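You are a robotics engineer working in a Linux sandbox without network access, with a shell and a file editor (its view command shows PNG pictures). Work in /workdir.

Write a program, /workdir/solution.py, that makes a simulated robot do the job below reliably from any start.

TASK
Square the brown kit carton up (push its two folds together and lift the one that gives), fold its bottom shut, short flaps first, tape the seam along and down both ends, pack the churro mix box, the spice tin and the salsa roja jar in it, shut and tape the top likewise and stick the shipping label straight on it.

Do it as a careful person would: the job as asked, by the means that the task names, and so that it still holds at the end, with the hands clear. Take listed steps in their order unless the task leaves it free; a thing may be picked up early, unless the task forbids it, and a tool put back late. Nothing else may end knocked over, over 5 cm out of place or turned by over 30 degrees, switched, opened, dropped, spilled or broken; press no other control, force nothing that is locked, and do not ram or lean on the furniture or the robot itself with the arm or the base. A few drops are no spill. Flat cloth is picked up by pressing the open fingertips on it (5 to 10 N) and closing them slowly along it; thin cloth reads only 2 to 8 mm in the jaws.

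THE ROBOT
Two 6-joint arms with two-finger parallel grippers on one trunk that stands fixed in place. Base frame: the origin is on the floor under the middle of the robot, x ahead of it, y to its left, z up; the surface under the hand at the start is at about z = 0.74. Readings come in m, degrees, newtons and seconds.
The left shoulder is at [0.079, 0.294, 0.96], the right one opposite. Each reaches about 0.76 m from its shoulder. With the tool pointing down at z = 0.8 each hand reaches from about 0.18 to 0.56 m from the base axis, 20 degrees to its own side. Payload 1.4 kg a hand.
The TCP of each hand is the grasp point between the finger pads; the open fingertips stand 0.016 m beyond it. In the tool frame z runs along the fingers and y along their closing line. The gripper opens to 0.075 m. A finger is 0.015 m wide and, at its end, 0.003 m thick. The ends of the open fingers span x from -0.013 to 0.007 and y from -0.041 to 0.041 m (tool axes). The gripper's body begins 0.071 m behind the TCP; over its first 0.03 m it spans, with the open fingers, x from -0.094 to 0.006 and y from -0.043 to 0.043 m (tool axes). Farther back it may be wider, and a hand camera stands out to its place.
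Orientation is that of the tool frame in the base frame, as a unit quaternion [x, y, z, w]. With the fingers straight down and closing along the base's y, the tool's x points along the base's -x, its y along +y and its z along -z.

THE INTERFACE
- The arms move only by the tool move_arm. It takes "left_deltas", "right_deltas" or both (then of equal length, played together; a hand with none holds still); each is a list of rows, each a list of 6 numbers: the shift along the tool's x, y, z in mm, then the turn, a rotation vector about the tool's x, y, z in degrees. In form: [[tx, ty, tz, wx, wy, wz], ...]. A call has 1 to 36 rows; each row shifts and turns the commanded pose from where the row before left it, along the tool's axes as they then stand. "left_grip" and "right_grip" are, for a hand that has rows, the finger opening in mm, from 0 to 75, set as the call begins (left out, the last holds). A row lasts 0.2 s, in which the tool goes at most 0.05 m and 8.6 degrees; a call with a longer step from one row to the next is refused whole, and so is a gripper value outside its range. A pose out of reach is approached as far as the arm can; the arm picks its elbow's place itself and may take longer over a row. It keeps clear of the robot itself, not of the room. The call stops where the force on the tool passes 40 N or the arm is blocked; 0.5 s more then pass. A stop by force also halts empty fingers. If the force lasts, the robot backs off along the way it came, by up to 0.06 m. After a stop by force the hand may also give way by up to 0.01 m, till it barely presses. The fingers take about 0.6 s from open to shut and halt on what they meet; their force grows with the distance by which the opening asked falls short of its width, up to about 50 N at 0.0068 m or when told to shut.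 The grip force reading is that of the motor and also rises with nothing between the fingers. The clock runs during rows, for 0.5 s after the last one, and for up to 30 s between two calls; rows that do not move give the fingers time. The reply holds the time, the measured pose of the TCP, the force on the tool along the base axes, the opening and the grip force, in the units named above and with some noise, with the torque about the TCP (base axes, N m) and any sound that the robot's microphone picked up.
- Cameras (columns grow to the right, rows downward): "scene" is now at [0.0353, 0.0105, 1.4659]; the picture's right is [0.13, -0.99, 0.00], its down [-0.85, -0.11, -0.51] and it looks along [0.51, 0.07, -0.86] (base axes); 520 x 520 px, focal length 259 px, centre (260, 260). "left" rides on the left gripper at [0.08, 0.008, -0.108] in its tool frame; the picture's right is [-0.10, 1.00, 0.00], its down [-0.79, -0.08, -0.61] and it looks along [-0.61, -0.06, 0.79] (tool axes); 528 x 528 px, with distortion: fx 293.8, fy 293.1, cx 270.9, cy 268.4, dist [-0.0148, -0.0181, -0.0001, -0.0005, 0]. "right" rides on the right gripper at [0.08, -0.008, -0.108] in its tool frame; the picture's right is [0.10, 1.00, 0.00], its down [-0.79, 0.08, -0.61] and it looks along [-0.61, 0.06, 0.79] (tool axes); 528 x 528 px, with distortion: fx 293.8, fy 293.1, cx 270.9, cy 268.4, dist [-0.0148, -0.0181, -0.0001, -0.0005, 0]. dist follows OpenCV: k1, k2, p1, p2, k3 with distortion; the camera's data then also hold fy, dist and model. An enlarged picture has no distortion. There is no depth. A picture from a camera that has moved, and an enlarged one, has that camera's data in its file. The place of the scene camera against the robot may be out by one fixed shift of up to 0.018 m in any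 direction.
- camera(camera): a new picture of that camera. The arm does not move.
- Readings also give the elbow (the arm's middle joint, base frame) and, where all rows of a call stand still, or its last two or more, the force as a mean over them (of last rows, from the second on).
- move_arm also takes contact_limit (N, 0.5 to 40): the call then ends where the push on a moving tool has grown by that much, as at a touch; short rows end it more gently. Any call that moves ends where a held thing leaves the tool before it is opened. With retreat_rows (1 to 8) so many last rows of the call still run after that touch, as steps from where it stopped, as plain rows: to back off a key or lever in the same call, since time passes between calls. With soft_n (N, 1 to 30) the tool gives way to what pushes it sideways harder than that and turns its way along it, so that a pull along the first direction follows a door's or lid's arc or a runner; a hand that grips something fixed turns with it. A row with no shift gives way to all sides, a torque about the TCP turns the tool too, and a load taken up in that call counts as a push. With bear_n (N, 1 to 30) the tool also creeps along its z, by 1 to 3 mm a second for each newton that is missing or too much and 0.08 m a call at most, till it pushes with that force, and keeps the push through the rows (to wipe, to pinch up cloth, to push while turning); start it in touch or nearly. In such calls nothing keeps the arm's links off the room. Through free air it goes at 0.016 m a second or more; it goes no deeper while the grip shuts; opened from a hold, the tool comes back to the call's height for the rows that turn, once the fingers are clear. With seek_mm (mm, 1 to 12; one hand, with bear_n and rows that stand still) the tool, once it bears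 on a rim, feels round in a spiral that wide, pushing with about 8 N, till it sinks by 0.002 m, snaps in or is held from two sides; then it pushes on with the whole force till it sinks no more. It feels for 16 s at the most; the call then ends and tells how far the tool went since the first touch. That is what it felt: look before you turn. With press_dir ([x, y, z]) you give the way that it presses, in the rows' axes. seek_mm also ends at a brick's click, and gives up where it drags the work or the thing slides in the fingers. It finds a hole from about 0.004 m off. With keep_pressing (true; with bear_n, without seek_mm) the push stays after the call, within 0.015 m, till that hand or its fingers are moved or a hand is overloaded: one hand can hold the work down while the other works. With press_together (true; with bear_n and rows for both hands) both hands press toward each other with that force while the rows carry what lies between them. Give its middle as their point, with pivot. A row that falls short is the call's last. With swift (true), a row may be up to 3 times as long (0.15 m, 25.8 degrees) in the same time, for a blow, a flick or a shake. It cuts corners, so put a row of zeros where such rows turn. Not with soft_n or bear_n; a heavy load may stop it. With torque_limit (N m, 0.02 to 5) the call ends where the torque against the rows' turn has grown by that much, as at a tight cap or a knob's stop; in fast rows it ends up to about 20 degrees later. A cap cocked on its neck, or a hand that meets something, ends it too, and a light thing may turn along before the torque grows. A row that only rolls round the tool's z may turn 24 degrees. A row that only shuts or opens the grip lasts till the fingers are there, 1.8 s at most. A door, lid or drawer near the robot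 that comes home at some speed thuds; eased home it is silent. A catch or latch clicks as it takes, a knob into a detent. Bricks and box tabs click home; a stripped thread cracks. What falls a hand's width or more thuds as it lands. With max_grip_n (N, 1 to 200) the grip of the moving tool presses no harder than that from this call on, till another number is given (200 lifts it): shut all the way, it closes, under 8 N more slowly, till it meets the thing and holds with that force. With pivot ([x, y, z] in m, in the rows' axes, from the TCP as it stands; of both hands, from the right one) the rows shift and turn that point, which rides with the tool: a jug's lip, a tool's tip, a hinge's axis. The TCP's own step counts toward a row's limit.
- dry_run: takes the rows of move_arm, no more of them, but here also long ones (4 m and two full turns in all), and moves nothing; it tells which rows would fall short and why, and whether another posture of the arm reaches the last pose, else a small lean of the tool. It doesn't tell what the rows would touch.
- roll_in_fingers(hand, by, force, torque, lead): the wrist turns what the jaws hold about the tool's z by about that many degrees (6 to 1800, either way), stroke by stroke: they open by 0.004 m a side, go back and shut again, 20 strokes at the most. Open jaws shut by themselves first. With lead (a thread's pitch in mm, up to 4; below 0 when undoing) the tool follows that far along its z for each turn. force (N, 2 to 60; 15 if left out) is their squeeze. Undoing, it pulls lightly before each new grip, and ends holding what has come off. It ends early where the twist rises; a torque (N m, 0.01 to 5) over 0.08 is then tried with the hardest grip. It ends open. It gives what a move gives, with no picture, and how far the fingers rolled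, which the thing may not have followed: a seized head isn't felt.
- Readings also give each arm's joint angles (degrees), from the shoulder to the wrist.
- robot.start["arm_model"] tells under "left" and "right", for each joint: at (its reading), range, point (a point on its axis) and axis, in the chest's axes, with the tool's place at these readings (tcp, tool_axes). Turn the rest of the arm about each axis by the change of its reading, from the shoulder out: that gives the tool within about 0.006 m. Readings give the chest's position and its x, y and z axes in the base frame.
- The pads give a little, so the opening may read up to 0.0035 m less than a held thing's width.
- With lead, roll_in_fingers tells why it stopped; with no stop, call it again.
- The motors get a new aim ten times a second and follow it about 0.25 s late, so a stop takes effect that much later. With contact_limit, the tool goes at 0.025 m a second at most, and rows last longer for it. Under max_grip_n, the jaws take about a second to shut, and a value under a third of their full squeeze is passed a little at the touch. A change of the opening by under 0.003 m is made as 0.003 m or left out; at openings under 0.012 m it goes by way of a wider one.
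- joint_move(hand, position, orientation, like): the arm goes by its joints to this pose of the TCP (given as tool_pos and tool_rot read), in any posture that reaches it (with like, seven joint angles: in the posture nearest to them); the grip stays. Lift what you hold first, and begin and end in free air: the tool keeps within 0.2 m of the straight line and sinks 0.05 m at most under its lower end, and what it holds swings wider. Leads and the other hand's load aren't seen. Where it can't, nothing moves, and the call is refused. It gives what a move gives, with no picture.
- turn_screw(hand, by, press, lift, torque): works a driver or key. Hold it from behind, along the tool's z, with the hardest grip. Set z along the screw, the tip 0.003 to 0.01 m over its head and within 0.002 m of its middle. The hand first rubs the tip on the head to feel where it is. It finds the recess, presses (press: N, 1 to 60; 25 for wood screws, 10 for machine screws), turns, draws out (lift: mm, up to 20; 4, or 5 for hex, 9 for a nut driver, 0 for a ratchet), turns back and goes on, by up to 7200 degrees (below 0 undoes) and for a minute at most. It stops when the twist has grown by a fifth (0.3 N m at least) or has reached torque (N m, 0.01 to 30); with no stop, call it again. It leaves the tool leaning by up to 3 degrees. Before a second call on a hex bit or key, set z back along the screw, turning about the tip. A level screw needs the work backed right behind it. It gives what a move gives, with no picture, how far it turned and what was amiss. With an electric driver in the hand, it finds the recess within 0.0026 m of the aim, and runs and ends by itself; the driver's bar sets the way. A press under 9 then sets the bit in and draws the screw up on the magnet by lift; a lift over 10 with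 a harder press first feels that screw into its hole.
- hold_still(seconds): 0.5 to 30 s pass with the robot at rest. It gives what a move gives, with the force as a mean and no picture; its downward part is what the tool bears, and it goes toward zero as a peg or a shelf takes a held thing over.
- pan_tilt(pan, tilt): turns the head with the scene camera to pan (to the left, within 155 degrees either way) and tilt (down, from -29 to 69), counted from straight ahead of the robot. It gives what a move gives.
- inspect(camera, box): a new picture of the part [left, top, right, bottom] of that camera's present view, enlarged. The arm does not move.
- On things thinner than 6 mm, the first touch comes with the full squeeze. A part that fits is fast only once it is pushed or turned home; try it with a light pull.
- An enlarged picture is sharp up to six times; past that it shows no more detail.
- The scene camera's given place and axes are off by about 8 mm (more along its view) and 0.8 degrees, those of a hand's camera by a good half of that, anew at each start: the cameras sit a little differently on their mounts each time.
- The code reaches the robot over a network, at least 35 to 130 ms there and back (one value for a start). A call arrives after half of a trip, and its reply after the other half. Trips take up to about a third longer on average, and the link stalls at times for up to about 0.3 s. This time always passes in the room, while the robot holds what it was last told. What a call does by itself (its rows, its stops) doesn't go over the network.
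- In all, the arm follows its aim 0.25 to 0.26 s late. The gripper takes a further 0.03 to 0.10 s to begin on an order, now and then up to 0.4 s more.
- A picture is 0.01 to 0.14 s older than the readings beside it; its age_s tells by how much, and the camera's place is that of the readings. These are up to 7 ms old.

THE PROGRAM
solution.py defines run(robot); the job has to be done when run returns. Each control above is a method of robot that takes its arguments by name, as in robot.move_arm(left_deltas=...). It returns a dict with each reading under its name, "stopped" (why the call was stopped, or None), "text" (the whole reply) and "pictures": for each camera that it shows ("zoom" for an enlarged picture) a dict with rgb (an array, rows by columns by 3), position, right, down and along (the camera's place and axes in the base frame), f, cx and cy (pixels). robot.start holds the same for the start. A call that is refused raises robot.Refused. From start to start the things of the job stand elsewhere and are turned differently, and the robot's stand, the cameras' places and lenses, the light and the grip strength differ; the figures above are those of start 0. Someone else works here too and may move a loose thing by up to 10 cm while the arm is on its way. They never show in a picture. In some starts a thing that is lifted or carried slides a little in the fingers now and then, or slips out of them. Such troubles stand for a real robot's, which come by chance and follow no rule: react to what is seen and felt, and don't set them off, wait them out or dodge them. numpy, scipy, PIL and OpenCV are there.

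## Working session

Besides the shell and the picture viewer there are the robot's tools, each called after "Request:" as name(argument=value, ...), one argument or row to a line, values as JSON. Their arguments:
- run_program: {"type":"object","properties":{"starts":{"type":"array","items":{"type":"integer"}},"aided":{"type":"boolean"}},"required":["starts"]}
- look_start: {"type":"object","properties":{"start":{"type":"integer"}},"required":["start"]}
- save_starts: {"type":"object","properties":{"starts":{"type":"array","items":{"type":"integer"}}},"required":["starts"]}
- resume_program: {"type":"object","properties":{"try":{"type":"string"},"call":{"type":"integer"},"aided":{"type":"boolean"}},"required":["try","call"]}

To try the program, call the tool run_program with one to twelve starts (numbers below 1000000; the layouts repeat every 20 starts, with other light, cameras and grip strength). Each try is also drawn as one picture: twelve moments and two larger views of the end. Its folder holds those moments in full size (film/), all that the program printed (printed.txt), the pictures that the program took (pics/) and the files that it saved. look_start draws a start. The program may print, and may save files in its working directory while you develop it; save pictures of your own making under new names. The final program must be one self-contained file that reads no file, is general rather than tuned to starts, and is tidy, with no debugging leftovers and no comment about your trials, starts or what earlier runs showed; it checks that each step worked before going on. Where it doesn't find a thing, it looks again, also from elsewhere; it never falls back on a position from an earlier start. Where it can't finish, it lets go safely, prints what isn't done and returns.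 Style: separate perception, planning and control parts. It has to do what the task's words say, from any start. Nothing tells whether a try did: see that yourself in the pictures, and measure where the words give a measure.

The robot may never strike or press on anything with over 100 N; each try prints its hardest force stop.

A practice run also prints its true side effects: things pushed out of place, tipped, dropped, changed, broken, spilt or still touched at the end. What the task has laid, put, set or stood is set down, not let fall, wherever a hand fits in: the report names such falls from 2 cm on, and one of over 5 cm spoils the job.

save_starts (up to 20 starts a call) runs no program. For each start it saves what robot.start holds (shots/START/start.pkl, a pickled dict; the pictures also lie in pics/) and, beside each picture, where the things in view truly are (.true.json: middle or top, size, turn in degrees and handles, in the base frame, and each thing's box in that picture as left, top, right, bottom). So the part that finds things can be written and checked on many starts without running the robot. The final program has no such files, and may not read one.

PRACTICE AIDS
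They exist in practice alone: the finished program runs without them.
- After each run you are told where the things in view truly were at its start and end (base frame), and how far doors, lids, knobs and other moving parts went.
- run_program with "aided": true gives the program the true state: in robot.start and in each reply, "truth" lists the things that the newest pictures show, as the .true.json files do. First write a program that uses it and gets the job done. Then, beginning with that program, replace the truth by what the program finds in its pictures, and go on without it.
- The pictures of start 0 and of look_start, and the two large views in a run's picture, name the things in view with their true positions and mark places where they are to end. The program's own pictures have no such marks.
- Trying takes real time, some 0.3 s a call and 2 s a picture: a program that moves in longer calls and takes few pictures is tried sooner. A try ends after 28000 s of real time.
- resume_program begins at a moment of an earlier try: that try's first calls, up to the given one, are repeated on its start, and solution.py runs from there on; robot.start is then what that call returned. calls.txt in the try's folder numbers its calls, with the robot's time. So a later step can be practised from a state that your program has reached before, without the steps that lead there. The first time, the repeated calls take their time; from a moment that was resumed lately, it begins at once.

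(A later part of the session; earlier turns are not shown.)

```bash
cd /workdir && cat src/30_vision.py src/35_find.py
```

```text
# ======================================================================================
# Perception: pictures, colours and model fitting
# ======================================================================================

def ramp(value, zero, one):
    return np.clip((value - zero) / (one - zero), 0, 1)


def sample(image, uv):
    """Picture values at points (..., 2), interpolated."""
    flat = (uv.reshape(-1, 2) - .5).astype(np.float32)
    flat = np.concatenate([flat, np.zeros((-len(flat) % 256, 2), np.float32)]).reshape(-1, 256, 2)
    values = cv2.remap(image, flat, None, cv2.INTER_LINEAR)
    return values.reshape((-1,) + image.shape[2:])[:uv.size // 2].reshape(uv.shape[:-1] + image.shape[2:])


def picture_pose(picture):
    return pose(picture["position"], frame(picture["along"], np.array(picture["right"])))


class View:
    """A picture with its camera's pose, its colour channels and the parts that the robot hides."""

    def __init__(self, camera, picture, T):
        self.camera, self.T, self.rgb = camera, T, picture["rgb"]
        self.K = np.array([[picture["f"], 0, picture["cx"]], [0, picture.get("fy", picture["f"]), picture["cy"]],
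                           [0, 0, 1.]])
        self.dist = np.array(picture.get("dist", np.zeros(5)), float)
        log = np.log(cv2.GaussianBlur(self.rgb.astype(np.float32), (0, 0), .8) + 4)
        self.light, self.green, self.blue = log[..., 1], log[..., 1] - log[..., 0], log[..., 2] - log[..., 1]
        self.clear = np.ones(self.light.shape, np.float32)
        self.paints = {}

    def project(self, points):
        p = (points - self.T[:3, 3]) @ self.T[:3, :3]
        n = p[..., :2] / np.maximum(p[..., 2:], 1e-3)
        r = np.minimum((n * n).sum(-1, keepdims=True), 2.2)
        return n * (1 + self.dist[0] * r + self.dist[1] * r * r) * np.diag(self.K)[:2] + self.K[:2, 2]

    def rays(self, uv):
        n = cv2.undistortPoints(np.array(uv, float).reshape(-1, 1, 2), self.K, self.dist).reshape(-1, 2)
        return np.c_[n, np.ones(len(n))] @ self.T[:3, :3].T

    def distance(self, points):
        return np.linalg.norm(points - self.T[:3, 3], axis=-1)

    def hide(self, middles, radii):
        """Marks what lies behind these balls as unseen."""
        depth = (middles - self.T[:3, 3]) @ self.T[:3, 2]
        for uv, d, r in zip(self.project(middles), depth, radii):
            if d > r + .01 and np.abs(uv).max() < 3000:
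                cv2.circle(self.clear, tuple(int(c) for c in uv), int(self.K[0, 0] * (r + .004) / d) + 3, 0, -1)

    def paint(self, colour):
        """How far each pixel has the named colour, from 0 to 1."""
        if colour not in self.paints:
            self.paints[colour] = self.mix(colour).astype(np.float32)
        return self.paints[colour]

    def mix(self, colour):
        green, blue = self.green, self.blue
        if colour == "brown":
            return ramp(green, -.08, -.16) * ramp(green, -.6, -.5) * ramp(blue, -.14, -.22) * ramp(blue, -.75, -.6)
        if colour == "wood":
            return self.paint("brown") * ramp(green, -.17, -.23)
        if colour == "orange":
            return ramp(green, -.45, -.65) * ramp(blue, -.6, -.9)
        if colour == "red":
            return ramp(green, -.55, -.85) * ramp(blue, -.75, -.5)
        if colour in ("warm", "teal"):
            raw = ramp(green, -.1, .3) if colour == "teal" else np.maximum(ramp(green, -.43, -.7), ramp(blue, -.54, -.8))
            return cv2.morphologyEx(raw, cv2.MORPH_CLOSE, cv2.getStructuringElement(cv2.MORPH_ELLIPSE, (11, 11)))
        brown = self.paint("brown") * self.clear
        level = np.median(self.light[brown > .9]) if (brown > .9).any() else 4.5
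        if colour == "white":
            raw = ramp(self.light - level, -.3, .7) * ramp(green + blue, -.6, -.4)
            return cv2.morphologyEx(raw, cv2.MORPH_CLOSE, np.ones((9, 9)))
        hue = cv2.GaussianBlur(self.hue(), (0, 0), 1.5)
        wood = np.percentile(hue[brown > .9], 25) if (brown > .9).any() else 0
        return brown * ramp(hue - wood, .02, .06)

    def hue(self):
        return self.green - .7 * self.blue

    def look(self, colour, points):
        """The paint at these points and whether they are seen."""
        uv = self.project(points)
        return sample(self.paint(colour), uv), sample(self.clear, uv)

    def channels(self, colour):
        """The channels in which the edges of a thing of this colour show, scaled alike."""
        if colour != "card":
            return self.paint(colour)[..., None].repeat(2, -1) * 1.5
        if "edges" not in self.paints:
            self.paints["edges"] = np.dstack([self.light / .25, self.hue() / .09, self.blue / .2])
        return self.paints["edges"]


def nearest_hits(origin, targets, faces):
    """How far along each ray (1 is its target) the first rectangle is met."""
    corner, u, v = faces[:, 0], faces[:, 1] - faces[:, 0], faces[:, 3] - faces[:, 0]
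    normal, d = np.cross(u, v), targets - origin
    t = ((corner - origin) * normal).sum(-1) / (d @ normal.T + 1e-15)
    p = origin + t[..., None] * d[:, None] - corner
    a, b = (p * u).sum(-1) / (u * u).sum(-1), (p * v).sum(-1) / (v * v).sum(-1)
    return np.where((np.abs(a - .5) <= .5) & (np.abs(b - .5) <= .5) & (t > 0), t, np.inf).min(1)


def surface_points(faces):
    """Points all over the faces, out to just short of their edges."""
    spacing = np.sqrt(np.linalg.norm(np.cross(faces[:, 1] - faces[:, 0], faces[:, 3] - faces[:, 0]), axis=1).sum() / 100)
    points = []
    for corner, b, _, d in faces:
        u, v = (np.linspace(.002, n - .002, 2 + int(n / spacing))[:, None] * unit(side)
                for side in (b - corner, d - corner) for n in [np.linalg.norm(side)])
        points.append((corner + u[:, None] + v).reshape(-1, 3))
    return np.concatenate(points)


class Edges:
    """The places in a view at which the edges of a model were found."""

    def __init__(self, view, faces, colour, reach):
        self.view = view
        corners = faces.reshape(-1, 3)
        first = np.arange(len(corners))
        second, behind = first // 4 * 4 + (first + 1) % 4, first // 4 * 4 + (first + 3) % 4
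        spacing = .014 if colour == "card" else .008
        counts = np.maximum(1, np.linalg.norm(corners[second] - corners, axis=1) / spacing).astype(int)
        self.first, self.second = first.repeat(counts), second.repeat(counts)
        self.share = np.concatenate([(np.arange(n) + .5) / n for n in counts])[:, None]
        points = self.points(faces)
        along = unit(corners[self.second] - corners[self.first])
        inward = unit(corners[behind] - corners).repeat(counts, 0)
        uv = view.project(points)
        tangent = unit(view.project(points + .001 * along) - uv + 1e-9)
        self.normal = tangent[:, ::-1] * [1, -1]
        depth = ((view.project(points + .001 * inward) - uv) * self.normal).sum(1)
        self.normal *= -np.sign(depth)[:, None]
        scale = view.K[0, 0] / view.distance(points)
        eye = view.T[:3, 3]
        usable = np.abs(depth) > .00025 * scale
        usable &= (1 - nearest_hits(eye, points + .002 * inward, faces)) * view.distance(points) < .002
        outside = eye + view.rays(uv + self.normal * .003 * scale[:, None])
        beyond = nearest_hits(eye, outside, faces)
        if colour == "card":
            flush = np.abs(unit(outside - eye) * np.minimum(beyond, 9)[:, None] * np.linalg.norm(outside - eye, axis=1)[:, None]
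                           + eye - points)
            usable &= (flush * np.abs(np.cross(along, inward))).sum(1) > .001
        else:
            usable &= np.isinf(beyond)
        self.found, strength = self.search(uv, tangent, colour, reach * np.maximum(scale, 500))
        usable &= strength >= 0
        self.expected = usable.sum()
        keep = usable & (strength > .12)
        for name in ("first", "second", "share", "normal", "found"):
            setattr(self, name, getattr(self, name)[keep])
        self.scale = np.minimum(scale[keep], 1000) / scale[keep]

    def points(self, faces):
        corners = faces.reshape(-1, 3)
        return corners[self.first] * (1 - self.share) + corners[self.second] * self.share

    def search(self, uv, tangent, colour, reach):
        """Along each normal, the step away from the face's own colour; its strength is -1 where unseen."""
        span = int(min(reach.max(), 30)) + 4
        steps = np.arange(-span, span + 1.)
        line = uv[:, None] + steps[:, None] * self.normal[:, None]
        profile = np.mean([sample(self.view.channels(colour), line + k * tangent[:, None]) for k in (-2, 0, 2)], 0)
        slope = np.zeros(line.shape[:2])
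        slope[:, 1:-1] = np.linalg.norm(profile[:, 2:] - profile[:, :-2], axis=-1) / 2
        own = sample(self.view.paint("brown" if colour == "card" else colour), line - 3 * self.normal[:, None])
        peak = (slope >= np.roll(slope, 1, 1)) & (slope >= np.roll(slope, -1, 1)) & (own > .6)
        if colour == "card":
            inner = np.median([np.roll(profile, k, 1) for k in (5, 7, 9)], 0)
            change = np.linalg.norm(np.roll(profile, -1, 1) - inner, axis=-1)
            peak &= change > np.linalg.norm(np.roll(profile, 2, 1) - inner, axis=-1) + .2
        clear = sample(self.view.clear, line)
        near = np.abs(steps) <= reach[:, None]
        score = np.minimum(slope, .4) * peak * near * clear * np.exp(-(steps / reach[:, None]) ** 2)
        rows, k = np.arange(len(uv)), np.clip(score.argmax(1), 1, 2 * span - 1)
        before, at, after = slope[rows, k - 1], slope[rows, k], slope[rows, k + 1]
        offset = steps[k] + np.clip((before - after) / (2 * (before - 2 * at + after) - 1e-9), -.5, .5)
        strength = np.where(clear[:, span - 3:span + 4].min(1) > .5, at * (score[rows, k] > 0), -1)
        return uv + offset[:, None] * self.normal, strength

    def misfit(self, faces):
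        """About the millimetres by which each place lies off the model's edge."""
        return ((self.view.project(self.points(faces)) - self.found) * self.normal).sum(1) * self.scale


def fit_edges(views, model, colour, start, spread, reaches=(.012, .007, .004)):
    """Fits model(values) -> faces to the views; gives the values, the share of edges met and their count."""
    values, spread = np.array(start, float), np.array(spread, float)
    for reach in reaches:
        edges = [Edges(view, model(values), colour, reach) for view in views]

        def misfit(v):
            faces = model(v)
            return np.concatenate([e.misfit(faces) for e in edges] + [(v - start) / spread])

        values = least_squares(misfit, values, x_scale=spread, loss="cauchy", f_scale=250 * reach, max_nfev=12).x
    met = (np.abs(misfit(values)[:-len(values)]) < 2).sum()
    return values, met / max(1, sum(e.expected for e in edges)), met


def coverage(views, colour, points, places, wanted=1):
    """For each place (x, y, yaw): how many of the points, set there, show the colour (or not, where not wanted)."""
    c, s = cos(places[:, 2:]), sin(places[:, 2:])
    world = np.stack([places[:, :1] + c * points[:, 0] - s * points[:, 1],
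                      places[:, 1:2] + s * points[:, 0] + c * points[:, 1], 0 * c + points[:, 2]], -1)
    hit, seen = 0, 0
    for view in views:
        paint, clear = view.look(colour, world)
        hit, seen = hit + (np.where(wanted, paint, 1 - paint) * clear).sum(1), seen + clear.sum(1)
    return (hit + .1 * len(points)) / (seen + .2 * len(points))


def search_place(views, colour, points, start, spread, wanted=1, rounds=5, count=250):
    """The place near start at which the points (given for place 0, 0, 0) cover the colour best."""
    random = np.random.default_rng(0)
    best, spread = np.array(start, float), np.array(spread, float)
    for _ in range(rounds):
        places = np.vstack([best, best + random.uniform(-1, 1, (count, 3)) * spread])
        scores = coverage(views, colour, points, places, wanted)
        best, spread = places[scores.argmax()], spread * .45
    return best, scores.max()


GRID_STEP = .005
GRID = np.stack(np.meshgrid(np.arange(.15, 1., GRID_STEP), np.arange(-1., .65, GRID_STEP), [0.], indexing="ij"), -1)[:, :, 0]


def colour_map(views, colour, height):
    """The colour's share over the room's plan, at this height."""
    looks = [view.look(colour, GRID + height * Z) for view in views]
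    return sum(paint * clear for paint, clear in looks) / (sum(clear for _, clear in looks) + .01)


def peaks(plan, size, count):
    """Where patches of about this size stand out most."""
    n = round(size / GRID_STEP) // 2 * 2 + 1
    score = cv2.blur(plan, (n, n)) - cv2.blur(plan, (3 * n, 3 * n))
    found = []
    for _ in range(count):
        i, j = np.unravel_index(score.argmax(), score.shape)
        if score[i, j] > .08:
            found.append(GRID[i, j, :2])
        cv2.circle(score, (int(j), int(i)), n, -1, -1)
    return found


# ======================================================================================
# Perception: finding the things
# ======================================================================================

COLOURS = {BOX: "teal", TIN: "warm", JAR: "warm", GUN: "warm", LABEL: "white"}
TELLTALES = {BOX: ("teal", .06), TIN: ("orange", .055), JAR: ("red", .04), GUN: ("orange", .1), LABEL: ("white", .08)}


def thing_faces(name, place):
    return apply(resting(name, *place), SHAPES[name][0])


def flat_carton_faces(place):
    return Carton(place, corner=FLAT).faces()


def fit_thing(views, name, guess, spread):
    """The place (x, y, yaw) of a thing near a guess, and how well it fits, from 0 to 1."""
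    colour = COLOURS[name]
    place, covered = search_place(views, colour, surface_points(thing_faces(name, (0, 0, 0))), guess, spread)
    place, share, count = fit_edges(views, lambda v: thing_faces(name, v), colour, place, (.01, .01, 10), (.008, .004))
    return place, share * min(1, count / 12) * ramp(covered, .5, .8)


def find_thing(views, name, allowed):
    """Looks for a thing wherever allowed(x, y) holds."""
    telltale, size = TELLTALES[name]
    plan = colour_map(views, telltale, SHAPES[name][1]) * allowed(GRID[..., 0], GRID[..., 1])
    best = None, 0
    for x, y in peaks(plan, size, 3):
        if name == GUN:
            guesses = [((x, y, 0) - rot(Z, yaw) @ ROLL + yaw * Z, (.03, .03, 15)) for yaw in range(-180, 180, 20)]
            points = surface_points(thing_faces(GUN, (0, 0, 0))[:6])
            guess, spread = guesses[coverage(views, "red", points, np.array([g for g, _ in guesses])).argmax()]
        else:
            guess, spread = (x, y, -90), (.02, .02, 0 if name == JAR else 90)
        best = max(best, fit_thing(views, name, guess, spread), key=lambda found: found[1])
    return best


def find_hub(view, gun):
    """How far the hub of the gun with about this pose lies off, across the line of sight, and how well it fits."""
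    disc = apply(gun, drum(HUB_RADIUS, 0, HUB, 24)[24:])
    across = frame(apply(gun, HUB) - view.T[:3, 3], X)[:, :2].T
    rings = apply(gun, [HUB + share * HUB_RADIUS * heading(a) for share in (.5, .85, 1.25) for a in range(0, 360, 15)])
    shifts = np.array(list(itertools.product(np.arange(-.036, .037, .003), repeat=2)))
    paint, clear = view.look("red", rings + (shifts @ across)[:, None])
    start = shifts[((2 * paint - 1) * clear * np.repeat([1, 1, -1], 24)).sum(1).argmax()]
    middle = apply(gun, HUB)
    values, share, count = fit_edges([view], lambda v: middle + (disc - middle) * v[2] + v[:2] @ across, "red",
                                     [*start, 1], (.01, .01, .01), (.006, .004))
    return values[:2], across, share * min(1, count / 12)


def fit_carton(views, guess, spread, **free):
    """The carton near a guess and how well it fits; free names the angles that may differ too, and by how much."""
    sizes = [np.size(getattr(guess, name)) for name in free]

    def model(values):
        parts = np.split(values[3:], np.cumsum(sizes)[:-1])
        return guess.but(place=values[:3], **{name: part.squeeze()[()] for name, part in zip(free, parts)})

    values = np.concatenate([guess.place] + [np.ravel(getattr(guess, name)) for name in free])
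    points = surface_points(guess.but(place=(0, 0, 0)).faces())
    values[:3], covered = search_place(views, "card", points, guess.place, spread, count=350)
    values, share, count = fit_edges(views, lambda v: model(v).faces(), "card", values,
                                     np.r_[.02, .02, 6, np.repeat(list(free.values()), sizes)], (.016, .01, .006, .004))
    return model(values), share * min(1, count / 60) * ramp(covered, .3, .6)


def find_flat_carton(views):
    plan = colour_map(views, "card", TABLE + .01) * (GRID[..., 1] < .2)
    fits = [fit_carton(views, Carton((x, y + .075, -90), corner=FLAT), (.08, .08, 50)) for x, y in peaks(plan, .25, 2)]
    return max(fits, key=lambda found: found[1], default=(None, 0))


def find_table(views):
    """The table top's front, left and right edge."""
    wood = colour_map(views, "wood", TABLE) > .5
    rows, columns = np.flatnonzero(wood.sum(1) > .3 / GRID_STEP), np.flatnonzero(wood.sum(0) > .15 / GRID_STEP)
    if not len(rows) or not len(columns):
        raise Failure("the table is not to be seen")
    return GRID[rows[0], 0, 0], GRID[0, columns[-1], 1], GRID[0, columns[0], 1]


def find_leaflet(views, behind):
    """The place of the foot of the leaflet that leans behind the given point; x runs along the foot."""
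    xs, half = np.linspace(-1, 1, 25), LEAFLET_SIZE[0] / 2
    sheet = [(x * (half - .005), h * sin(LEAFLET_LEAN), TABLE + h * cos(LEAFLET_LEAN)) for x in xs for h in (.006, .015, .03)]
    table = [(x * half, -d, TABLE) for x in xs for d in (.006, .018)]
    table += [(side * (half + d), y, TABLE) for side in (-1, 1) for d in (.01, .025, .04) for y in (0, .01, .02)]
    wanted = np.arange(len(sheet) + len(table)) < len(sheet)
    return search_place(views, "white", np.array(sheet + table), (behind[0] + .3, behind[1], -90), (.17, .25, 30),
                        wanted, 6, 1500)


def on_table(table):
    front, left, right = table
    return lambda x, y: (x > front - .02) & (x < front + .55) & (y > right) & (y < left + .02)


def whereabouts(name, carton, table):
    """Where a thing is looked for at first: the tape gun right of the carton, the rest left of it."""
    front, left, right = table
    return on_table((front, carton[1], right) if name == GUN else (front, left, carton[1] - .1))
```

```bash
cd /workdir && cat src/40_calibration.py; cat lib/rooms.py dry.py; cat dev/x2.py dev/x1.py; cat lib/mock.py | head -70
```

```text
# ======================================================================================
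# Perception: calibration of the arms and cameras on the things on the table
# ======================================================================================

SEEN_TIP = np.array([.003, .0398, .016])  # the point of an open finger's outline, in the tool frame


def nudge(values):
    return pose(values[:3], turn(values[3:]))


def softened(misfit, scale):
    """A misfit that counts less and less beyond the scale."""
    return np.sign(misfit) * scale * np.sqrt(np.log1p((misfit / scale) ** 2))


class Calibration:
    """By how much the joints' readings and the cameras' given poses are off."""

    SPREAD = np.r_[[.01] * 3, [.55] * 3, ([.6] * 3 + [1.6] * 3 + [.004] * 3 + [.35] * 3) * 2]

    def __init__(self, values=np.zeros(30)):
        self.values = values
        self.offsets = {LEFT: values[6:12], RIGHT: values[18:24]}
        self.errors = {"scene": nudge(values[:6]), LEFT: nudge(values[12:18]), RIGHT: nudge(values[24:30])}

    def camera_pose(self, view):
        T = view.mount @ self.errors[view.camera]
        if view.camera == "scene":
            return T
        return forward(view.camera, view.readings[view.camera] + self.offsets[view.camera]) @ T


def find_fingertips(views):
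    """The two pixels at which the open fingers of a hand end, from that hand's views."""
    view, zoom, half = views[0], 4, 26
    tips = []
    for finger in (-1, 1):
        guess = view.project(apply(view.T @ inv(view.mount), SEEN_TIP * [1, finger, 1]))
        u, v = guess.astype(int) - half
        crops = np.array([w.rgb[v:v + 2 * half, u:u + 2 * half, 0] for w in views], np.float32)
        crops /= np.median(crops[:, :half // 2], axis=(1, 2))[:, None, None]
        crop = cv2.resize(np.percentile(crops, 65, axis=0), None, fx=zoom, fy=zoom, interpolation=cv2.INTER_CUBIC)
        level = (np.percentile(crop, 4) + np.median(crop[:half * zoom // 2])) / 2
        _, labels, stats, _ = cv2.connectedComponentsWithStats((crop < level).astype(np.uint8))
        rows, columns = np.nonzero(labels == 1 + stats[1:, cv2.CC_STAT_AREA].argmax())
        tips.append([u + (columns[rows <= rows.min() + zoom].mean() + .5) / zoom, v + rows.min() / zoom])
    return np.array(tips)


def align_view(view, place):
    """Turns and shifts a view until the flat carton at this place lies on its image."""
    def outline(margin):
        corners = np.array([(-.11 - margin, -.124 - margin, .009), (.258 + margin, -.124 - margin, .009),
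                            (.258 + margin, .124 + margin, .009), (-.11 - margin, .124 + margin, .009)])
        ring = np.concatenate([np.linspace(corners[k - 1], corners[k], 12) for k in range(4)])
        return apply(planar(*place, TABLE), ring)

    points = np.concatenate([outline(m) for m in (-.005, -.015, -.035, .005, .015, .035)])
    signs = np.repeat([1, -1], len(points) // 2)
    eye, random = view.T[:3, 3], np.random.default_rng(0)
    best, spread = np.zeros(3), 8.
    for _ in range(5):
        turns = np.vstack([best, best + random.uniform(-spread, spread, (300, 3))])
        paint, clear = view.look("card", points + np.cross(np.radians(turns)[:, None], points - eye))
        best, spread = turns[((paint - .5) * clear * signs).sum(1).argmax()], spread * .4
    view.T = pose(eye, turn(-best) @ view.T[:3, :3])


def calibrate(views, carton, things):
    """Fits joint offsets, camera poses and the places of all things to the edges in all views."""
    names = list(things)
    models = [(flat_carton_faces, "card")] + [(lambda v, n=n: thing_faces(n, v), COLOURS[n]) for n in names]
    start = np.r_[np.zeros(30), carton, np.ravel([things[n] for n in names])]
    spread = np.r_[Calibration.SPREAD, [.05, .05, 10] * len(models)]
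    by_hand = {hand: [view for view in views if view.camera == hand] for hand in HANDS}
    tips = {hand: find_fingertips(by_hand[hand]) for hand in HANDS}
    for view in by_hand[LEFT] + by_hand[RIGHT]:
        align_view(view, carton)

    def set_views(values):
        calibration = Calibration(values[:30])
        for view in views:
            view.T = calibration.camera_pose(view)
        return calibration, [model(place) for (model, _), place in zip(models, values[30:].reshape(-1, 3))]

    def misfit(values):
        calibration, faces = set_views(values)
        off = []
        for hand, (view, *_) in by_hand.items():
            tool = view.T @ inv(view.mount @ calibration.errors[hand])
            off.append(view.project(apply(tool, SEEN_TIP * [[1, -1, 1], [1, 1, 1]])) - tips[hand])
        return np.concatenate([e.misfit(faces[k]) for k, e in edges]), np.ravel(off)

    def cost(values):
        on_edges, on_tips = misfit(values)
        return np.r_[.15 * softened(on_edges, soft), softened(on_tips, 4), (values - start) / spread]

    values = start.copy()
    for stage, (reach, soft) in enumerate(((.014, 8), (.01, 4), (.014, 6), (.007, 2), (.004, 1.2))):
        places, count = values[30:].reshape(-1, 3), 1 if stage < 2 else len(models)
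        if stage == 2:
            for k, name in enumerate(names, 1):
                places[k] = fit_thing(views, name, places[k], (.04, .04, 10))[0]
        edges = [(k, Edges(view, model(places[k]), colour, reach))
                 for k, (model, colour) in enumerate(models[:count]) for view in views]
        edges = [(k, e) for k, e in edges if len(e.found) > 5]
        values = least_squares(cost, values, x_scale=spread, max_nfev=5).x
        calibration, _ = set_views(values)
    places = values[30:].reshape(-1, 3)
    share = np.mean(np.abs(misfit(values)[0]) < 2)
    return calibration, places[0], dict(zip(names, places[1:])), share
import sys;sys.path.insert(0,'/workdir/lib')
from mock import *
np.set_printoptions(precision=2,suppress=True,linewidth=200)
def room_of(l):
    r=Room();r.solids[LEAFLET]=leaflet_solids(l['leaflet']);T=resting(LABEL,*l['things'][LABEL]);r.solids['feeder']=[solid(T,FEEDER_SIZE,FEEDER_MIDDLE)];r.solids[LABEL]=thing_solids(LABEL,T);return r
if __name__=='__main__':
  for s in (5,8,11,2,0):
    l=LAY[s];c=Carton(l['carton'],corner=FLAT);r=room_of(l)
    for h,sts in ((LEFT,[(10,0),(10,20),(20,30),(30,30)]),(RIGHT,[(0,0),(0,-30),(16,-10)])):
      for st in sts:
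        P=squaring_strokes(c,dict.fromkeys(HANDS,st))[h];q,m=inverse(h,P);cl=clearance(*arm_balls(h,q,hand_balls(0)),r.without())
        print(s,h,st,m.round(),(cl*1e3).round(),q[m.argmin()].round())
import os;os.environ['OMP_NUM_THREADS']=os.environ['OPENBLAS_NUM_THREADS']='1'
import sys;sys.path.insert(0,'/workdir/lib');sys.path.insert(0,'/workdir')
import harness as H,traceback,cv2
cv2.setNumThreads(1)
from mock import *
import solution
H.DRY=True
for s in map(int,sys.argv[1:]):
    d=f'/tmp/dry/start{s}';os.system(f'rm -rf {d}');os.makedirs(d);os.chdir(d)
    m=Mock(LAY[s]);H.SPY=H.Spy(m);print('==',s)
    try: solution.body(H.SPY)
    except Exception: traceback.print_exc(limit=-3,file=sys.stdout)
    print('== time',round(m.t),'cpu',round(m.compute),'pics',m.pics,'beyond',m.worst[:6],flush=True)
import harness as H
def prepare(b):
    rig=b.rig;c0=b.carton
    c,styles=plan_squaring(c0,b.table,b.fixtures());lying=Carton(c.place);best=(-9,);G=gun_grasp(1,0);W=END+.064
    for x,y,yaw in ((.42,-.12,-90),(.44,-.13,-90),(.40,-.14,-90),(.44,-.07,-75),(.45,-.13,-65)):
        goal=Carton((x,y,yaw),ON_FLAPS)
        if x<b.table[0]+.1 or clearance(surface_points(goal.faces()),.03,b.fixtures()[1:])<0: continue
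        t,s1=plan_turning(turning_path(lying,goal,-90),b.fixtures(),True)
        s2=max(plan_folding(goal.but(short=90),w,(-20,20,55,90),b.fixtures())[2] for w in (LONG,LONG[::-1]))
        say('goal?',goal.place,s1,s2)
        if min(s1,s2)>best[0]: best=min(s1,s2),goal,t
        if best[0]>.25: break
    goal=best[1];sw=Swept();sw.add_strokes(squaring_strokes(c,styles));sw.add_strokes(best[2]);sw.add_faces(c.faces());sw.add_faces(goal.faces())
    for q in np.linspace(c0.place,c.place,5): sw.add_faces(c.but(place=q).faces())
    b.clear(sw,[TIN,BOX,JAR]);b.stage_gun(G,sw);b.slide_flat(c);save(b,'clear')
    b.square(styles);say('square',b.carton.place,b.carton.corner,corner());b.turn(goal,-90);say('stands',b.carton.place,b.carton.corner,tr('brown kit carton'),corner());save(b,'turned')
def flaps_test(b,var):
    rig=b.rig;c=b.carton;angles=(-20,20,55,90,(130,115,140)[var%3]);F=(6,8)[var%2]
    f,push,s=plan_folding(c,SHORT,angles,b.room.without('carton'));say('short',s)
    A=lambda k,F:{h:Aim(f[h][k],F*push[h][k]) for h in HANDS}
    rig.travel({h:f[h][0] for h in HANDS},{LEFT:0,RIGHT:0})
    for k in range(1,5): rig.stroke(in_step([A(k,F*min(1,angles[k]/50))]),speed=.08)
    snap(b,c.lid[:3,3])
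    for hold in (0,6):
        if hold: rig.stroke(in_step([A(3,0),A(4,F)]),speed=.08);rig.pause(hold);say('held',flaps('bottom'))
        rig.stroke(in_step([A(k,0) for k in (4,3,2,1)]));say('free',hold,flaps('bottom'),flaps('top'),corner())
    rig.stroke({h:[shifted(f[h][1],.04*Z)] for h in HANDS})
    b.note_carton(c.but(short=85.));fit=b.see_carton(corner=4,short=15);c=b.carton;say('seen',fit,c.place,c.corner,c.short);snap(b,c.lid[:3,3]);save(b,'short')
    angles=(-20,20,55,90);plans={w:plan_folding(c,w,angles,b.room.without('carton')) for w in (LONG,LONG[::-1])};walls=max(plans,key=lambda w:plans[w][2]);f,push,s=plans[walls];say('long',walls,s)
    if s<=-9:
        c=c.but(short=90);plans={w:plan_folding(c,w,angles,b.room.without('carton')) for w in (LONG,LONG[::-1])};walls=max(plans,key=lambda w:plans[w][2]);f,push,s=plans[walls];say('long',walls,s)
    rig.travel({h:f[h][0] for h in HANDS})
    for k in range(1,4): rig.stroke(in_step([A(k,(F+2)*min(1,angles[k]/50))]),speed=.08)
    rig.pause(4);say('long held',flaps('bottom'),flaps('top'));snap(b,c.lid[:3,3])
    rig.stroke({LEFT:[f[LEFT][k] for k in (3,2,1)]+[shifted(f[LEFT][1],.05*Z)]});say('left free',flaps('bottom'))
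    G=gun_grasp(1,0);W=END+.064
    P=np.array([on_seam(c,a,e)[0]@G for a,e in ((-W,100),(-END,95),(-.02,90))]);B=np.vstack([hand_balls(.022),thing_balls(GUN,inv(G))]);m,r=arm_balls(RIGHT,inverse(RIGHT,P)[0],B);m2,r2=rig.body(RIGHT)
    S,s=plan_holding(c,-.065,0,.045,(np.vstack([m.reshape(-1,3),m2]),np.r_[np.tile(r,len(P)),r2-.015]),b.room.without('carton'));say('hold',s)
    end=on_flap(c,walls[0],90,.051)[0];arc=[shifted(S[1],on_flap(c,walls[0],a,.051)[0]-end) for a in (10,40,65,90)]
    b.note_carton(c.but(short=90,long=90));rig.travel({LEFT:shifted(arc[0],.05*Z)},{LEFT:.045})
    rig.stroke({LEFT:[arc[0]]+[Aim(T,(F+2)*on_flap(c,walls[0],a,0)[1]) for T,a in zip(arc[1:],(40,65,90))]+[Aim(S[1],-(15,20)[var%2]*Z)]},speed=.08)
    rig.stroke({RIGHT:[f[RIGHT][3],shifted(f[RIGHT][3],.06*Z)]});say('left holds',flaps('bottom'),flaps('top'))
    say('take',b.take(RIGHT,GUN,G));fit=b.see_carton();say('seen',fit,b.carton.place,tr('brown kit carton'),flaps('bottom'));snap(b,c.lid[:3,3]);save(b,'gun')
def tape_test(b,var):
    rig=b.rig;c=b.carton;L=rig.loads[RIGHT].T;W=END+.064;el=(100,120,90)[var%3];Fw=(3,5)[var%2];Ft=(5,8)[var//2%2]
    def A(a,e,F=0,off=0): T,n=on_seam(c,a,e,off);return Aim(T@inv(L),F*n,apply(L,ROLLER))
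    def rep(tag,a,hand=False):
        say(tag,tr('red tape gun','handles','tilt'),[k for k in H.SPY.truth if 'tape' in k or 'strip' in k],flaps('bottom'));snap(b,apply(c.lid,[-a*.6,0,0]),.16)
        if hand: hsnap(b,LEFT)
    rig.travel({RIGHT:A(-W,el,0,.035).T});rig.settle(RIGHT);rep('near',-W)
    rig.stroke({RIGHT:[A(-W,el),A(-W,el,Fw)]},speed=.04,wait=.4);rep('wall',-W)
    rig.stroke({RIGHT:[A(-END-.019,el,Fw)]},speed=.04);rep('edge',-W)
    rig.stroke({RIGHT:[A(-END-.01,el-5,Fw*.6),A(-END,95,Fw*.6),A(-END+.03,90,Ft)]},speed=.04)
    rig.stroke({RIGHT:[A(-.02,90,Ft)]},speed=.05);rep('top',0)
    T=rig.aims[LEFT].T;rig.stroke({LEFT:[T,shifted(T,.07*Z)]},speed=.08)
    look=placed(frame(unit([.3,-.75,-.5]),-Z)@frame(SIGHT,X).T,EYE,c.lid[:3,3]+[-.12,.42,.16])
    rig.travel({LEFT:look if inverse(LEFT,look)[1]>0 else rest_pose(LEFT)});rep('alone',0,True)
    rig.stroke({RIGHT:[A(.05,60,Ft)]},speed=.05);rig.stroke({RIGHT:[A(END-.01,35,Ft)]},speed=.05);rep('far',END,True)
    rig.stroke({RIGHT:[A(END+.005,30,2),A(END+.019,30,1)]},speed=.04);rig.stroke({RIGHT:[A(W,30,1)]},speed=.04);rep('down',END,True)
    for e in (45,60,75): rig.stroke({RIGHT:[A(W+.005,e,0,.003+max(e-45,0)*.0007)]},speed=.04);rep(f'tilt {e}',END,True)
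    rig.stroke({RIGHT:[A(W+.03,60,0,.03)]},speed=.04);rep('pull',END,True)
    rig.stroke({RIGHT:[A(W,50,0,.06),shifted(A(W,50,0,.06).T,.1*Z)]},speed=.06);rep('away',END,True)
    rig.travel({RIGHT:shifted(b.poses[GUN]@inv(L),.1*Z)});rep('end',0,True)
def body(robot,s=None):
    s=start_no() if s is None else s
    Bench.belief=lambda b:b.carton and b.carton.faces()
    b=Job(robot);trace(b)
    if H.DRY: robot.r.job=b
    b.survey();var=s//20+3*(s%20==1)
    prepare(b);flaps_test(b,var);tape_test(b,var)
def seq(steps): return {h:[s[h] for s in steps] for h in HANDS}
def tips(b):
    p={h:apply(inv(b.carton.ground)@b.rig.tool(h),FOLD_TIPS[h]) for h in HANDS};return p
def force(b,h): return np.array(b.rig.reply[h+'_contact_force'])
def clear(b,swept,names):
    for n in names:
        balls=thing_balls(n,b.poses[n])
        if swept.distance(balls[:,:3],balls[:,3])>.004: continue
        goals=free_places(n,b.poses[n][:2,3],b.table,b.room.without(n,'table'),swept,.35)
        costs=np.linalg.norm(goals[:,:2,3]-b.poses[n][:2,3],axis=1)*2+np.array([gap(g,b.poses[n])[1] for g in goals])/300
        if n!=GUN: costs-=goals[:,1,3]*4
        if not len(goals): say('no room',n);continue
        k=np.argsort(costs)[:500];say('carry',n,len(goals));b.carry(n,goals[k],costs[k]);say('put',place_of(b.poses[n]),tr('red tape gun' if n==GUN else n))
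FIXED=lambda b:b.room.without('carton',*GOODS,GUN)
def carton_test(b,var):
    rig=b.rig;c=b.carton
    c0=c;c,styles=plan_squaring(c,b.table,FIXED(b));say('styles',styles,c.place)
    lying=Carton(c.place);best=None
    for x,y,yaw in itertools.product((.40,.44,.48),(0,-.05,-.1),(-90,-75)):
        if x<b.table[0]+.1: continue
        goal=Carton((x,y,yaw),ON_FLAPS)
        if clearance(surface_points(goal.faces()),.03,b.room.without('carton',*GOODS,GUN,'table'))<0: continue
        path=turning_path(lying,goal,-90);t,s1=plan_turning(path,FIXED(b))
        if s1<0: continue
        f,s2=plan_short_flaps(goal,(-20,10,50,90,135),FIXED(b))
        if best is None or min(s1,s2)>best[0]: best=min(s1,s2),goal,t,path
        if best[0]>.5: break
    say('goal',best[0],best[1].place);goal=best[1]
    sw=Swept();sw.add_strokes(squaring_strokes(c,styles));sw.add_strokes(best[2]);sw.add_faces(c.faces());sw.add_faces(goal.faces())
    for q in np.linspace(c0.place,c.place,5): sw.add_faces(c.but(place=q).faces())
    clear(b,sw,[TIN,BOX,JAR]);b.make_way(RIGHT)
    for k in range(3):
        c0=b.carton
        if np.linalg.norm((c0.place-c.place)*[1,1,.002])<.015: break
        S,m=plan_sliding(c0,c,b.room.without('carton'));say('slide',m)
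        rig.travel({RIGHT:shifted(S[0],.03*Z)},{RIGHT:OPEN});N=(4,7)[var%2]
        rig.stroke({RIGHT:[S[0]]+[Aim(T,-N*Z+unit(S[-1][:3,3]-S[0][:3,3])*N*.4*(0<k)) for k,T in enumerate(S)]+[S[-1],shifted(S[-1],.03*Z)]},speed=.08)
        rig.travel({RIGHT:shifted(rest_pose(RIGHT),.1*Y)})
        b.note_carton(c);fit=b.see_carton((.08,.08,30));say('slid',fit,b.carton.place,tr('brown kit carton'))
    c=b.carton;sw.add_strokes(squaring_strokes(c,styles));clear(b,sw,[GUN]);save(b,'clear')
    def rep(tag): p=tips(b);say(tag,'l',p[LEFT]*1e3//1,'r',p[RIGHT]*1e3//1,'d %.0f'%(1e3*np.linalg.norm(p[LEFT]-p[RIGHT])),'F',[(force(b,h)@c.ground[:3,:3]).round() for h in HANDS],corner())
    a=skidding(c,styles,.02,.04);rig.travel({h:a[h].T for h in HANDS},{LEFT:0,RIGHT:SKID})
    rig.stroke(seq([skidding(c,styles,.02,0,0,3)]),speed=.08);rep('touch')
    rig.stroke(seq([skidding(c,styles,0,0,0,3),skidding(c,styles,0,0,5,3)]),speed=.04);rep('load')
    F=(11,14)[var%2]
    def lifted(up,push):
        s=skidding(c,styles,0,0,push,3);s[RIGHT]=fold_aim(c,RIGHT,styles[RIGHT],.257,up,(-push,0));return s
    rig.stroke(seq([lifted(.04,8),lifted(.05,F)]),speed=.04);rep('lift')
    for A,push in ((35,F),(50,9),(70,5),(90,3),(112,3),(130,3)):
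        rig.stroke(seq([raising(c,styles,A,push)]),speed=.06);rep(A)
        if A==50 and np.linalg.norm(np.subtract(*tips(b).values()))>.352: say('not open');return
    A=130
    for k in range(3):
        rig.pause((6,12)[var//2%2]);rep('held')
        rig.stroke(seq([raising(c,styles,q,0,.018) for q in (115,95,70)]),speed=.15);rep('free')
        b.note_carton(Carton(c.place,corner=88.));fit=b.see_carton(corner=8);say('seen',fit,b.carton.place,b.carton.corner,tr('brown kit carton'));snap(b,b.carton.T[:3,3]) if k==0 else 0
        if b.carton.corner>86 or k==2: break
        A+=min(8,(89-b.carton.corner)*.7);c=b.carton
        rig.stroke(seq([raising(c,styles,90,0,.012),raising(c,styles,100,2),raising(c,styles,A,3)]),speed=.1);rep(A)
    a=raising(c,styles,70,0,.018);rig.stroke({h:[backed(a[h].T,.04)] for h in HANDS});save(b,'square')
    c=b.carton;path=turning_path(c,goal,-90);t,s=plan_turning(path,b.room.without('carton'));say('turn',s,[inverse(h,t[h])[0][[0,-1],3:].round() for h in HANDS])
    off=lambda h,k,d:Aim(shifted(t[h][k],-SIDE[h]*d*path[k][:3,0]))
    on=lambda h,k:Aim(t[h][k],SIDE[h]*SQUEEZE*path[k][:3,0])
    rig.travel({h:off(h,0,.025).T for h in HANDS},{LEFT:TURNING_GAP,RIGHT:0})
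    rig.stroke({h:[off(h,0,0),on(h,0)] for h in HANDS},speed=.05);say('squeezed',[(force(b,h)@c.ground[:3,:3]).round() for h in HANDS],corner())
    rig.stroke({h:[on(h,k) for k in range(1,len(path)-1)] for h in HANDS},speed=.1);say('turned',tr('brown kit carton'),corner());snap(b,goal.T[:3,3])
    rig.stroke({h:[on(h,-1)] for h in HANDS},speed=.06)
    rig.stroke({h:[off(h,-1,0),off(h,-1,.03)] for h in HANDS},speed=.06)
    b.note_carton(goal);fit=b.see_carton(corner=4);say('stands',fit,b.carton.place,b.carton.corner,tr('brown kit carton'),corner(),flaps('bottom'),flaps('top'));snap(b,goal.T[:3,3]);save(b,'turned')
    c=b.carton;angles=(-20,10,50,90,(125,140)[var%2]);f,s=plan_short_flaps(c,angles,b.room.without('carton'));say('short',s,[(c.lid[:3,:3].T@f[h][-1][:3,:3])[:,[0,2]].T.round(1) for h in HANDS])
    if s<0: return
    rig.travel({h:f[h][0] for h in HANDS},{LEFT:0})
    for k in range(1,5): rig.stroke({h:[f[h][k]] for h in HANDS},speed=.08);say(angles[k],flaps('bottom'),[(force(b,h)@c.ground[:3,:3]).round() for h in HANDS])
    snap(b,c.lid[:3,3])
    for hold in (0,6,12):
        if hold: rig.stroke({h:list(f[h][2:]) for h in HANDS});rig.pause(hold);say('held',flaps('bottom'))
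        rig.stroke({h:list(f[h][[3,2,1]]) for h in HANDS});say('free',hold,flaps('bottom'),flaps('top'),corner(),tr('brown kit carton'))
    snap(b,c.lid[:3,3]);save(b,'short')
def tape_test(b,var):
    rig=b.rig;c=b.carton;G=gun_grasp(1,10)
    if handling(RIGHT,b.poses[GUN][None],G[None],b.room.without(GUN))[0,0]<.3:
        sw=Swept();sw.add_faces(c.faces())
        goals=free_places(GUN,b.poses[GUN][:2,3],b.table,b.room.without(GUN,'table'),sw,.25)
        m=handling(RIGHT,goals,G[None],b.room.without(GUN))[:,0];goals=goals[m>.5]
        costs=np.linalg.norm(goals[:,:2,3]-b.poses[GUN][:2,3],axis=1)*2+np.array([gap(g,b.poses[GUN])[1] for g in goals])/200
        say('park',len(goals));b.carry(GUN,goals,costs,[RIGHT]);say('parked',place_of(b.poses[GUN]),tr('red tape gun','handles','yaw'))
    say('take',b.take(RIGHT,GUN,G),rig.widths[RIGHT],tr('red tape gun','handles','yaw','tilt'),rig.tool(RIGHT)@rig.loads[RIGHT].T@[0,0,0,1]);save(b,'gun')
    L=rig.loads[RIGHT].T;el=(50,75,60,90)[var%4];press=(6,6,3,10)[var%4];best=(-9,)
    hold=Aim(c.ground@placed(poke:=rot(X,10)@frame(X-Z,-Y),fingertip(),np.array([-.06,0,.011])),-8*Z)
    for s,a,az in itertools.product((.24,.2),(-.09,-.03,.03,.09),(180,195,165,210,225)):
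        P=apply(c.ground,[s,a,.011+ROLLER_RADIUS]);t=c.ground[:3,:3]@heading(az)
        if abs(a+.14*sin(az))>.1: continue
        S=np.array([gun_pose(P+t*d+Z*u,t,e)@inv(L) for d,u,e in ((0,.03,el),(0,0,el),(.11,0,el),(.11,0,110),(.11,.01,145))])
        m=merit(RIGHT,S[None],hand_balls(.02),b.room.without('carton'))[0]
        if m>best[0]: best=m,P,t
    m,P,t=best;say('tape path',m,P,t,'el',el,'press',press)
    if m<0: return
    A=lambda d,u,e,f=0,pull=0:Aim(gun_pose(P+t*d+Z*u,t,e)@inv(L),-f*Z+pull*t,apply(L,ROLLER))
    def rep(tag,pic=True):
        r=apply(rig.tool(RIGHT)@L,ROLLER)-P;say(tag,'roller',np.array([r@t,r@np.cross(Z,t),r[2]])*1e3//1,'F',np.array([force(b,RIGHT)@t,force(b,RIGHT)[2]]).round(1),'w',rig.widths[RIGHT],tr('red tape gun','handles','centre','tilt'),tr('brown kit carton','centre'),[k for k in H.SPY.truth if 'tape' in k or 'strip' in k],re.findall('[^.]*(?:heard|sound)[^.]*',rig.reply['text']))
        if pic:
            snap(b,P+t*.06+.05*Z,.13);cv2.imwrite(f'snap_{H.SPY.n:03d}h.png',rig.view(RIGHT).rgb[...,::-1])
    rig.travel({LEFT:backed(hold.T,.03),RIGHT:A(0,.04,el).T},{LEFT:0},ignoring=[BOX,TIN,JAR]);rig.stroke({LEFT:[hold]});rep('above')
    rig.stroke({RIGHT:[A(0,0,el),A(0,0,el,press)]},speed=.04);rep('press',False)
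    rig.stroke({RIGHT:[A(.05,0,el,press)]},speed=.04);rep('roll',False)
    rig.stroke({RIGHT:[A(.11,0,el,press,1)]},speed=.04);rep('roll')
    u=(0,0,.025,.01)[var%4]
    for e in (100,120,135,150): rig.stroke({RIGHT:[A(.11+u,u,e,press*(u==0))]},speed=.06);rep(f'tilt {e}',e in (120,150))
    rig.stroke({RIGHT:[A(.13+u,u+.01,150)]},speed=.04);rep('on',False)
    rig.stroke({RIGHT:[A(.15+u,.07,120)]},speed=.04);rep('up');rig.pause(2);rep('end')
def label_test(b,var):
    rig=b.rig;T=b.poses[LABEL];best=(-9,)
    for az,pitch,up in itertools.product((0,20,-20,40,-40,60,-60),(0,10,20,30),(1,-1)):
        z=rot(Z,az)@(Y*cos(pitch)-Z*sin(pitch));G=placed(frame(z,up*np.cross(z,Z)),fingertip(),np.array([-.02*sin(az)*-1,-.042,0]))
        S=np.array([T@backed(G,d) for d in (.05,0)]);m=merit(LEFT,S[None],hand_balls(.02),b.room.without(LABEL,'feeder'),.01)[0]
        if m>0 and m-pitch/40-abs(az)/200>best[0]: best=m-pitch/40-abs(az)/200,G,(az,pitch,up)
    say('label grasp',best[0],best[2]);G=best[1]
    def rep(tag,p):
        say(tag,rig.widths[LEFT],tr('shipping label','centre','yaw','tilt','size','foot_top_z'),(rig.tool(LEFT)@inv(G))[:3,3]);snap(b,p,.1);cv2.imwrite(f'snap_{H.SPY.n:03d}h.png',rig.view(LEFT).rgb[...,::-1])
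    rig.travel({LEFT:T@backed(G,.05)},{LEFT:.02});rig.settle(LEFT);rep('before',T[:3,3])
    rig.stroke({LEFT:[T@G]},speed=.05);rig.grip({LEFT:0},wait=.6);rep('shut',T[:3,3])
    rig.stroke({LEFT:[shifted(T@G,.015*Z),shifted(T@G,.08*Z)]},speed=.04);rep('lifted',T[:3,3]+.06*Z)
    c=b.carton;best=(-9,)
    for s,a,yaw,tilt in itertools.product((-.03,.03,.1),(-.04,0,.04),range(-180,1,20),(15,25,35)):
        P=c.ground@planar(s,a,yaw,.011);tip=apply(P@G,fingertip());ax=np.cross(Z,(P@G)[:3,2])
        Q=shifted(about(tip,ax,tilt)@P@G,(.012,.03)[var%2]*Z);m=merit(LEFT,np.array([[shifted(Q,.08*Z),Q]]),hand_balls(.02),b.room.without(LABEL),.008)[0]
        if m>0 and m-tilt/50>best[0]: best=m-tilt/50,Q,P,tilt
    m,Q,P,tilt=best;say('lay',m,tilt,P[:3,3])
    rig.travel({LEFT:shifted(Q,.1*Z)},ignoring=[LABEL]);rep('over',P[:3,3]+.06*Z)
    rig.stroke({LEFT:[Q]},speed=.04);rep('down',P[:3,3])
    ax=attitudes(cone(-Z,(0,15,30,45)));pt=apply(P,[0,.025,0]);S=at_tips(ax[:,None],np.array([pt+.05*Z,pt]))
    ms=merit(RIGHT,S,hand_balls(0),b.room.without('carton',LABEL),.005);ok=ms>0
    ms[ok]=np.minimum(ms[ok],apart(arm_balls(RIGHT,inverse(RIGHT,S[ok,1])[0],hand_balls(0)),rig.body(LEFT))/.05);S,m=pick(S,ms,0);say('press',m)
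    if m>0:
        rig.travel({RIGHT:S[0]},{RIGHT:0},ignoring=[LABEL]);rig.stroke({RIGHT:[S[1],Aim(S[1],-6*Z)]},speed=.05);rep('pressed',P[:3,3])
    rig.grip({LEFT:.012});rep('opened',P[:3,3])
    rig.stroke({LEFT:[shifted(Q,-.04*unit(Q[:3,2]*[1,1,0]))]},speed=.03);rep('drawn',P[:3,3])
    if m>0: rig.stroke({RIGHT:[S[0]]})
    rig.stroke({LEFT:[backed(Q,.1)]});rep('end',P[:3,3])
import harness as H
PLAN={0:(tape_test,0),3:(tape_test,1),7:(tape_test,2),9:(tape_test,3),4:(label_test,0),10:(label_test,1),1:(carton_test,0),2:(carton_test,1),5:(carton_test,2),6:(carton_test,3),8:(carton_test,0),11:(carton_test,1)}
def body(robot,s=None):
    s=start_no() if s is None else s
    Bench.belief=lambda b:b.carton and b.carton.faces()
    b=Bench(robot)
    if H.DRY: robot.r.job=b
    b.survey();say('survey',b.carton.place,tr('brown kit carton'),b.rig.calibration.offsets);save(b,'survey')
    f,var=PLAN[s%20];f(b,var)
"""kinematic stand-in for dry runs; the carton is drawn where the program believes it to be"""
from core import *
import pickle,time,copy
LAY=pickle.load(open('/workdir/dev/layouts.pkl','rb'))
COLS={BOX:(30,120,110),TIN:(235,115,35),JAR:(150,35,25),LABEL:(245,240,232)}
class Mock:
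    class Refused(Exception): pass
    def __init__(s,lay):
        s.l=lay;st=lay['start'];s.t=0;s.cpu=time.process_time();s.job=None;s.pics=0;s.frames=[];s.worst=[]
        s.T={h:pose(st[h+'_tool_pos'],Rotation.from_quat(st[h+'_tool_rot']).as_matrix()) for h in HANDS};s.w={h:OPEN for h in HANDS}
        s.th={n:resting(n,*p) for n,p in lay['things'].items()};s.held={h:None for h in HANDS}
        s.cam=pose([.035,.01,1.466],frame(heading(-15)*cos(57)-Z*sin(57),heading(-105)));s.compute=0
        s.start=dict(s.reply(),pictures={'scene':s.shot(s.cam,259)});s.start['head pan, tilt']=[0,0]
    def tick(s):
        d=time.process_time()-s.cpu;s.t+=d+.1;s.compute+=d
    def reply(s):
        r=dict(stopped=None,clock=s.t,text='')
        for h in HANDS:
            q=inverse(h,s.T[h])[0];q=np.clip(q,*LIMITS.T);T=forward(h,q)
            r[h+'_tool_pos']=T[:3,3];r[h+'_tool_rot']=Rotation.from_matrix(T[:3,:3]).as_quat();r[h+'_joint angles']=np.insert(q,2,0);r[h+'_gripper_width']=s.w[h];r[h+'_contact_force']=[0,0,0];r[h+'_moment']=[0,0,0];r[h+'_grasp_force']=0
        s.cpu=time.process_time();return r
    def real(s,h):
        q=np.clip(inverse(h,s.T[h])[0],*LIMITS.T)
        if s.held[h]: q=q-give(h,q,apply(s.held[h][1],ROLL*(s.held[h][0]==GUN)),WEIGHTS[s.held[h][0]]*Z)
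        return forward(h,q)
    def move_arm(s,**k):
        s.tick();n=0;f=3 if k.get('swift') else 1
        for h in HANDS:
            rows=k.get(h+'_deltas')
            if h+'_grip' in k:
                assert rows and 0<=k[h+'_grip']<=75;w=k[h+'_grip']/1000
                if s.held[h] and w>s.w[h]:
                    nme=s.held[h][0];s.th[nme]=resting(nme,*place_of(s.T[h]@s.held[h][1]));s.held[h]=None
                if not s.held[h]:
                    s.w[h]=w
                    for nme,T in s.th.items():
                        if w<.001 and np.linalg.norm(T[:3,3]-s.T[h][:3,3])<(.07 if nme==LABEL else .05 if nme==GUN else .03): s.held[h]=(nme,inv(s.T[h])@T);s.w[h]=0 if nme==LABEL else gripped_width(nme)
            if rows is None: continue
            assert 1<=len(rows)<=36 and n in (0,len(rows));n=len(rows)
            for r in np.array(rows):
                if np.linalg.norm(r[:3])>50*f or np.linalg.norm(r[3:])>8.6*f: raise s.Refused(f'row too long {r}')
                s.T[h]=s.T[h]@pose(r[:3]/1000,turn(r[3:]))
                m=inverse(h,s.T[h])[1]
                if m<-.5: s.worst.append((round(s.t),h,round(float(m))))
            if s.held[h]: s.th[s.held[h][0]]=s.real(h)@s.held[h][1]
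        s.t+=.5+.2*n;return s.reply()
    def hold_still(s,seconds): s.tick();assert .5<=seconds<=30;s.t+=seconds;return s.reply()
    def pan_tilt(s,**k): s.tick();s.t+=1;return s.reply()
    def camera(s,camera):
        s.tick();T=s.cam if camera=='scene' else s.T[camera]@pose(EYE,frame([-.61,0,.79],Y))
        r=dict(pictures={camera:s.shot(T,259 if camera=='scene' else 293)});s.cpu=time.process_time();return r
    def inspect(s,camera,box):
        s.tick();assert camera=='scene';l,t,r,b=box;assert 0<=l<r<=520 and 0<=t<b<=520,box
        d=s.cam[:3,:3]@[((l+r)/2-260)/259,((t+b)/2-260)/259,1];f=259*520/max(r-l,b-t)*np.linalg.norm(d)**1.5
        r=dict(pictures={'zoom':s.shot(pose(s.cam[:3,3],frame(d,s.cam[:3,0])),f)});s.cpu=time.process_time();return r
    def shot(s,T,f):
        s.pics+=1;im=np.full((520,520,3),90,np.uint8);items=[]
        def pr(P): p=(np.asarray(P,float)-T[:3,3])@T[:3,:3];return p[...,:2]/np.maximum(p[...,2:],.02)*f+259.5,p[...,2]
        def face(F,col,bias=0):
            uv,z=pr(F)
            if z.min()>.02:
                n=unit(np.cross(F[1]-F[0],F[3]-F[0]));k=.62+.38*abs(n@unit([.25,.15,1]))
                items.append((np.linalg.norm(F.mean(0)-T[:3,3])+bias,uv,tuple(float(c*k) for c in col)))
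        fr,a,b=s.l['table']
        for x in np.arange(0,.7,.1):
            for y in np.linspace(b,a,13)[:-1]:
                w=(a-b)/12;face(np.array([(fr+x,y,TABLE),(fr+x+.102,y,TABLE),(fr+x+.102,y+w+.002,TABLE),(fr+x,y+w+.002,TABLE)]),(135,95,63),9)
        P=planar(*s.l['leaflet'],TABLE)@pose([0,0,0],rot(X,-25));face(apply(P,[(-.2,0,0),(.2,0,0),(.2,0,.3),(-.2,0,.3)]),(255,250,240),5)
        F=s.job.belief() if s.job and hasattr(s.job,'belief') and s.job.belief() is not None else flat_carton_faces(s.l['carton'])
        for c in F: face(c,(185,148,98))
```

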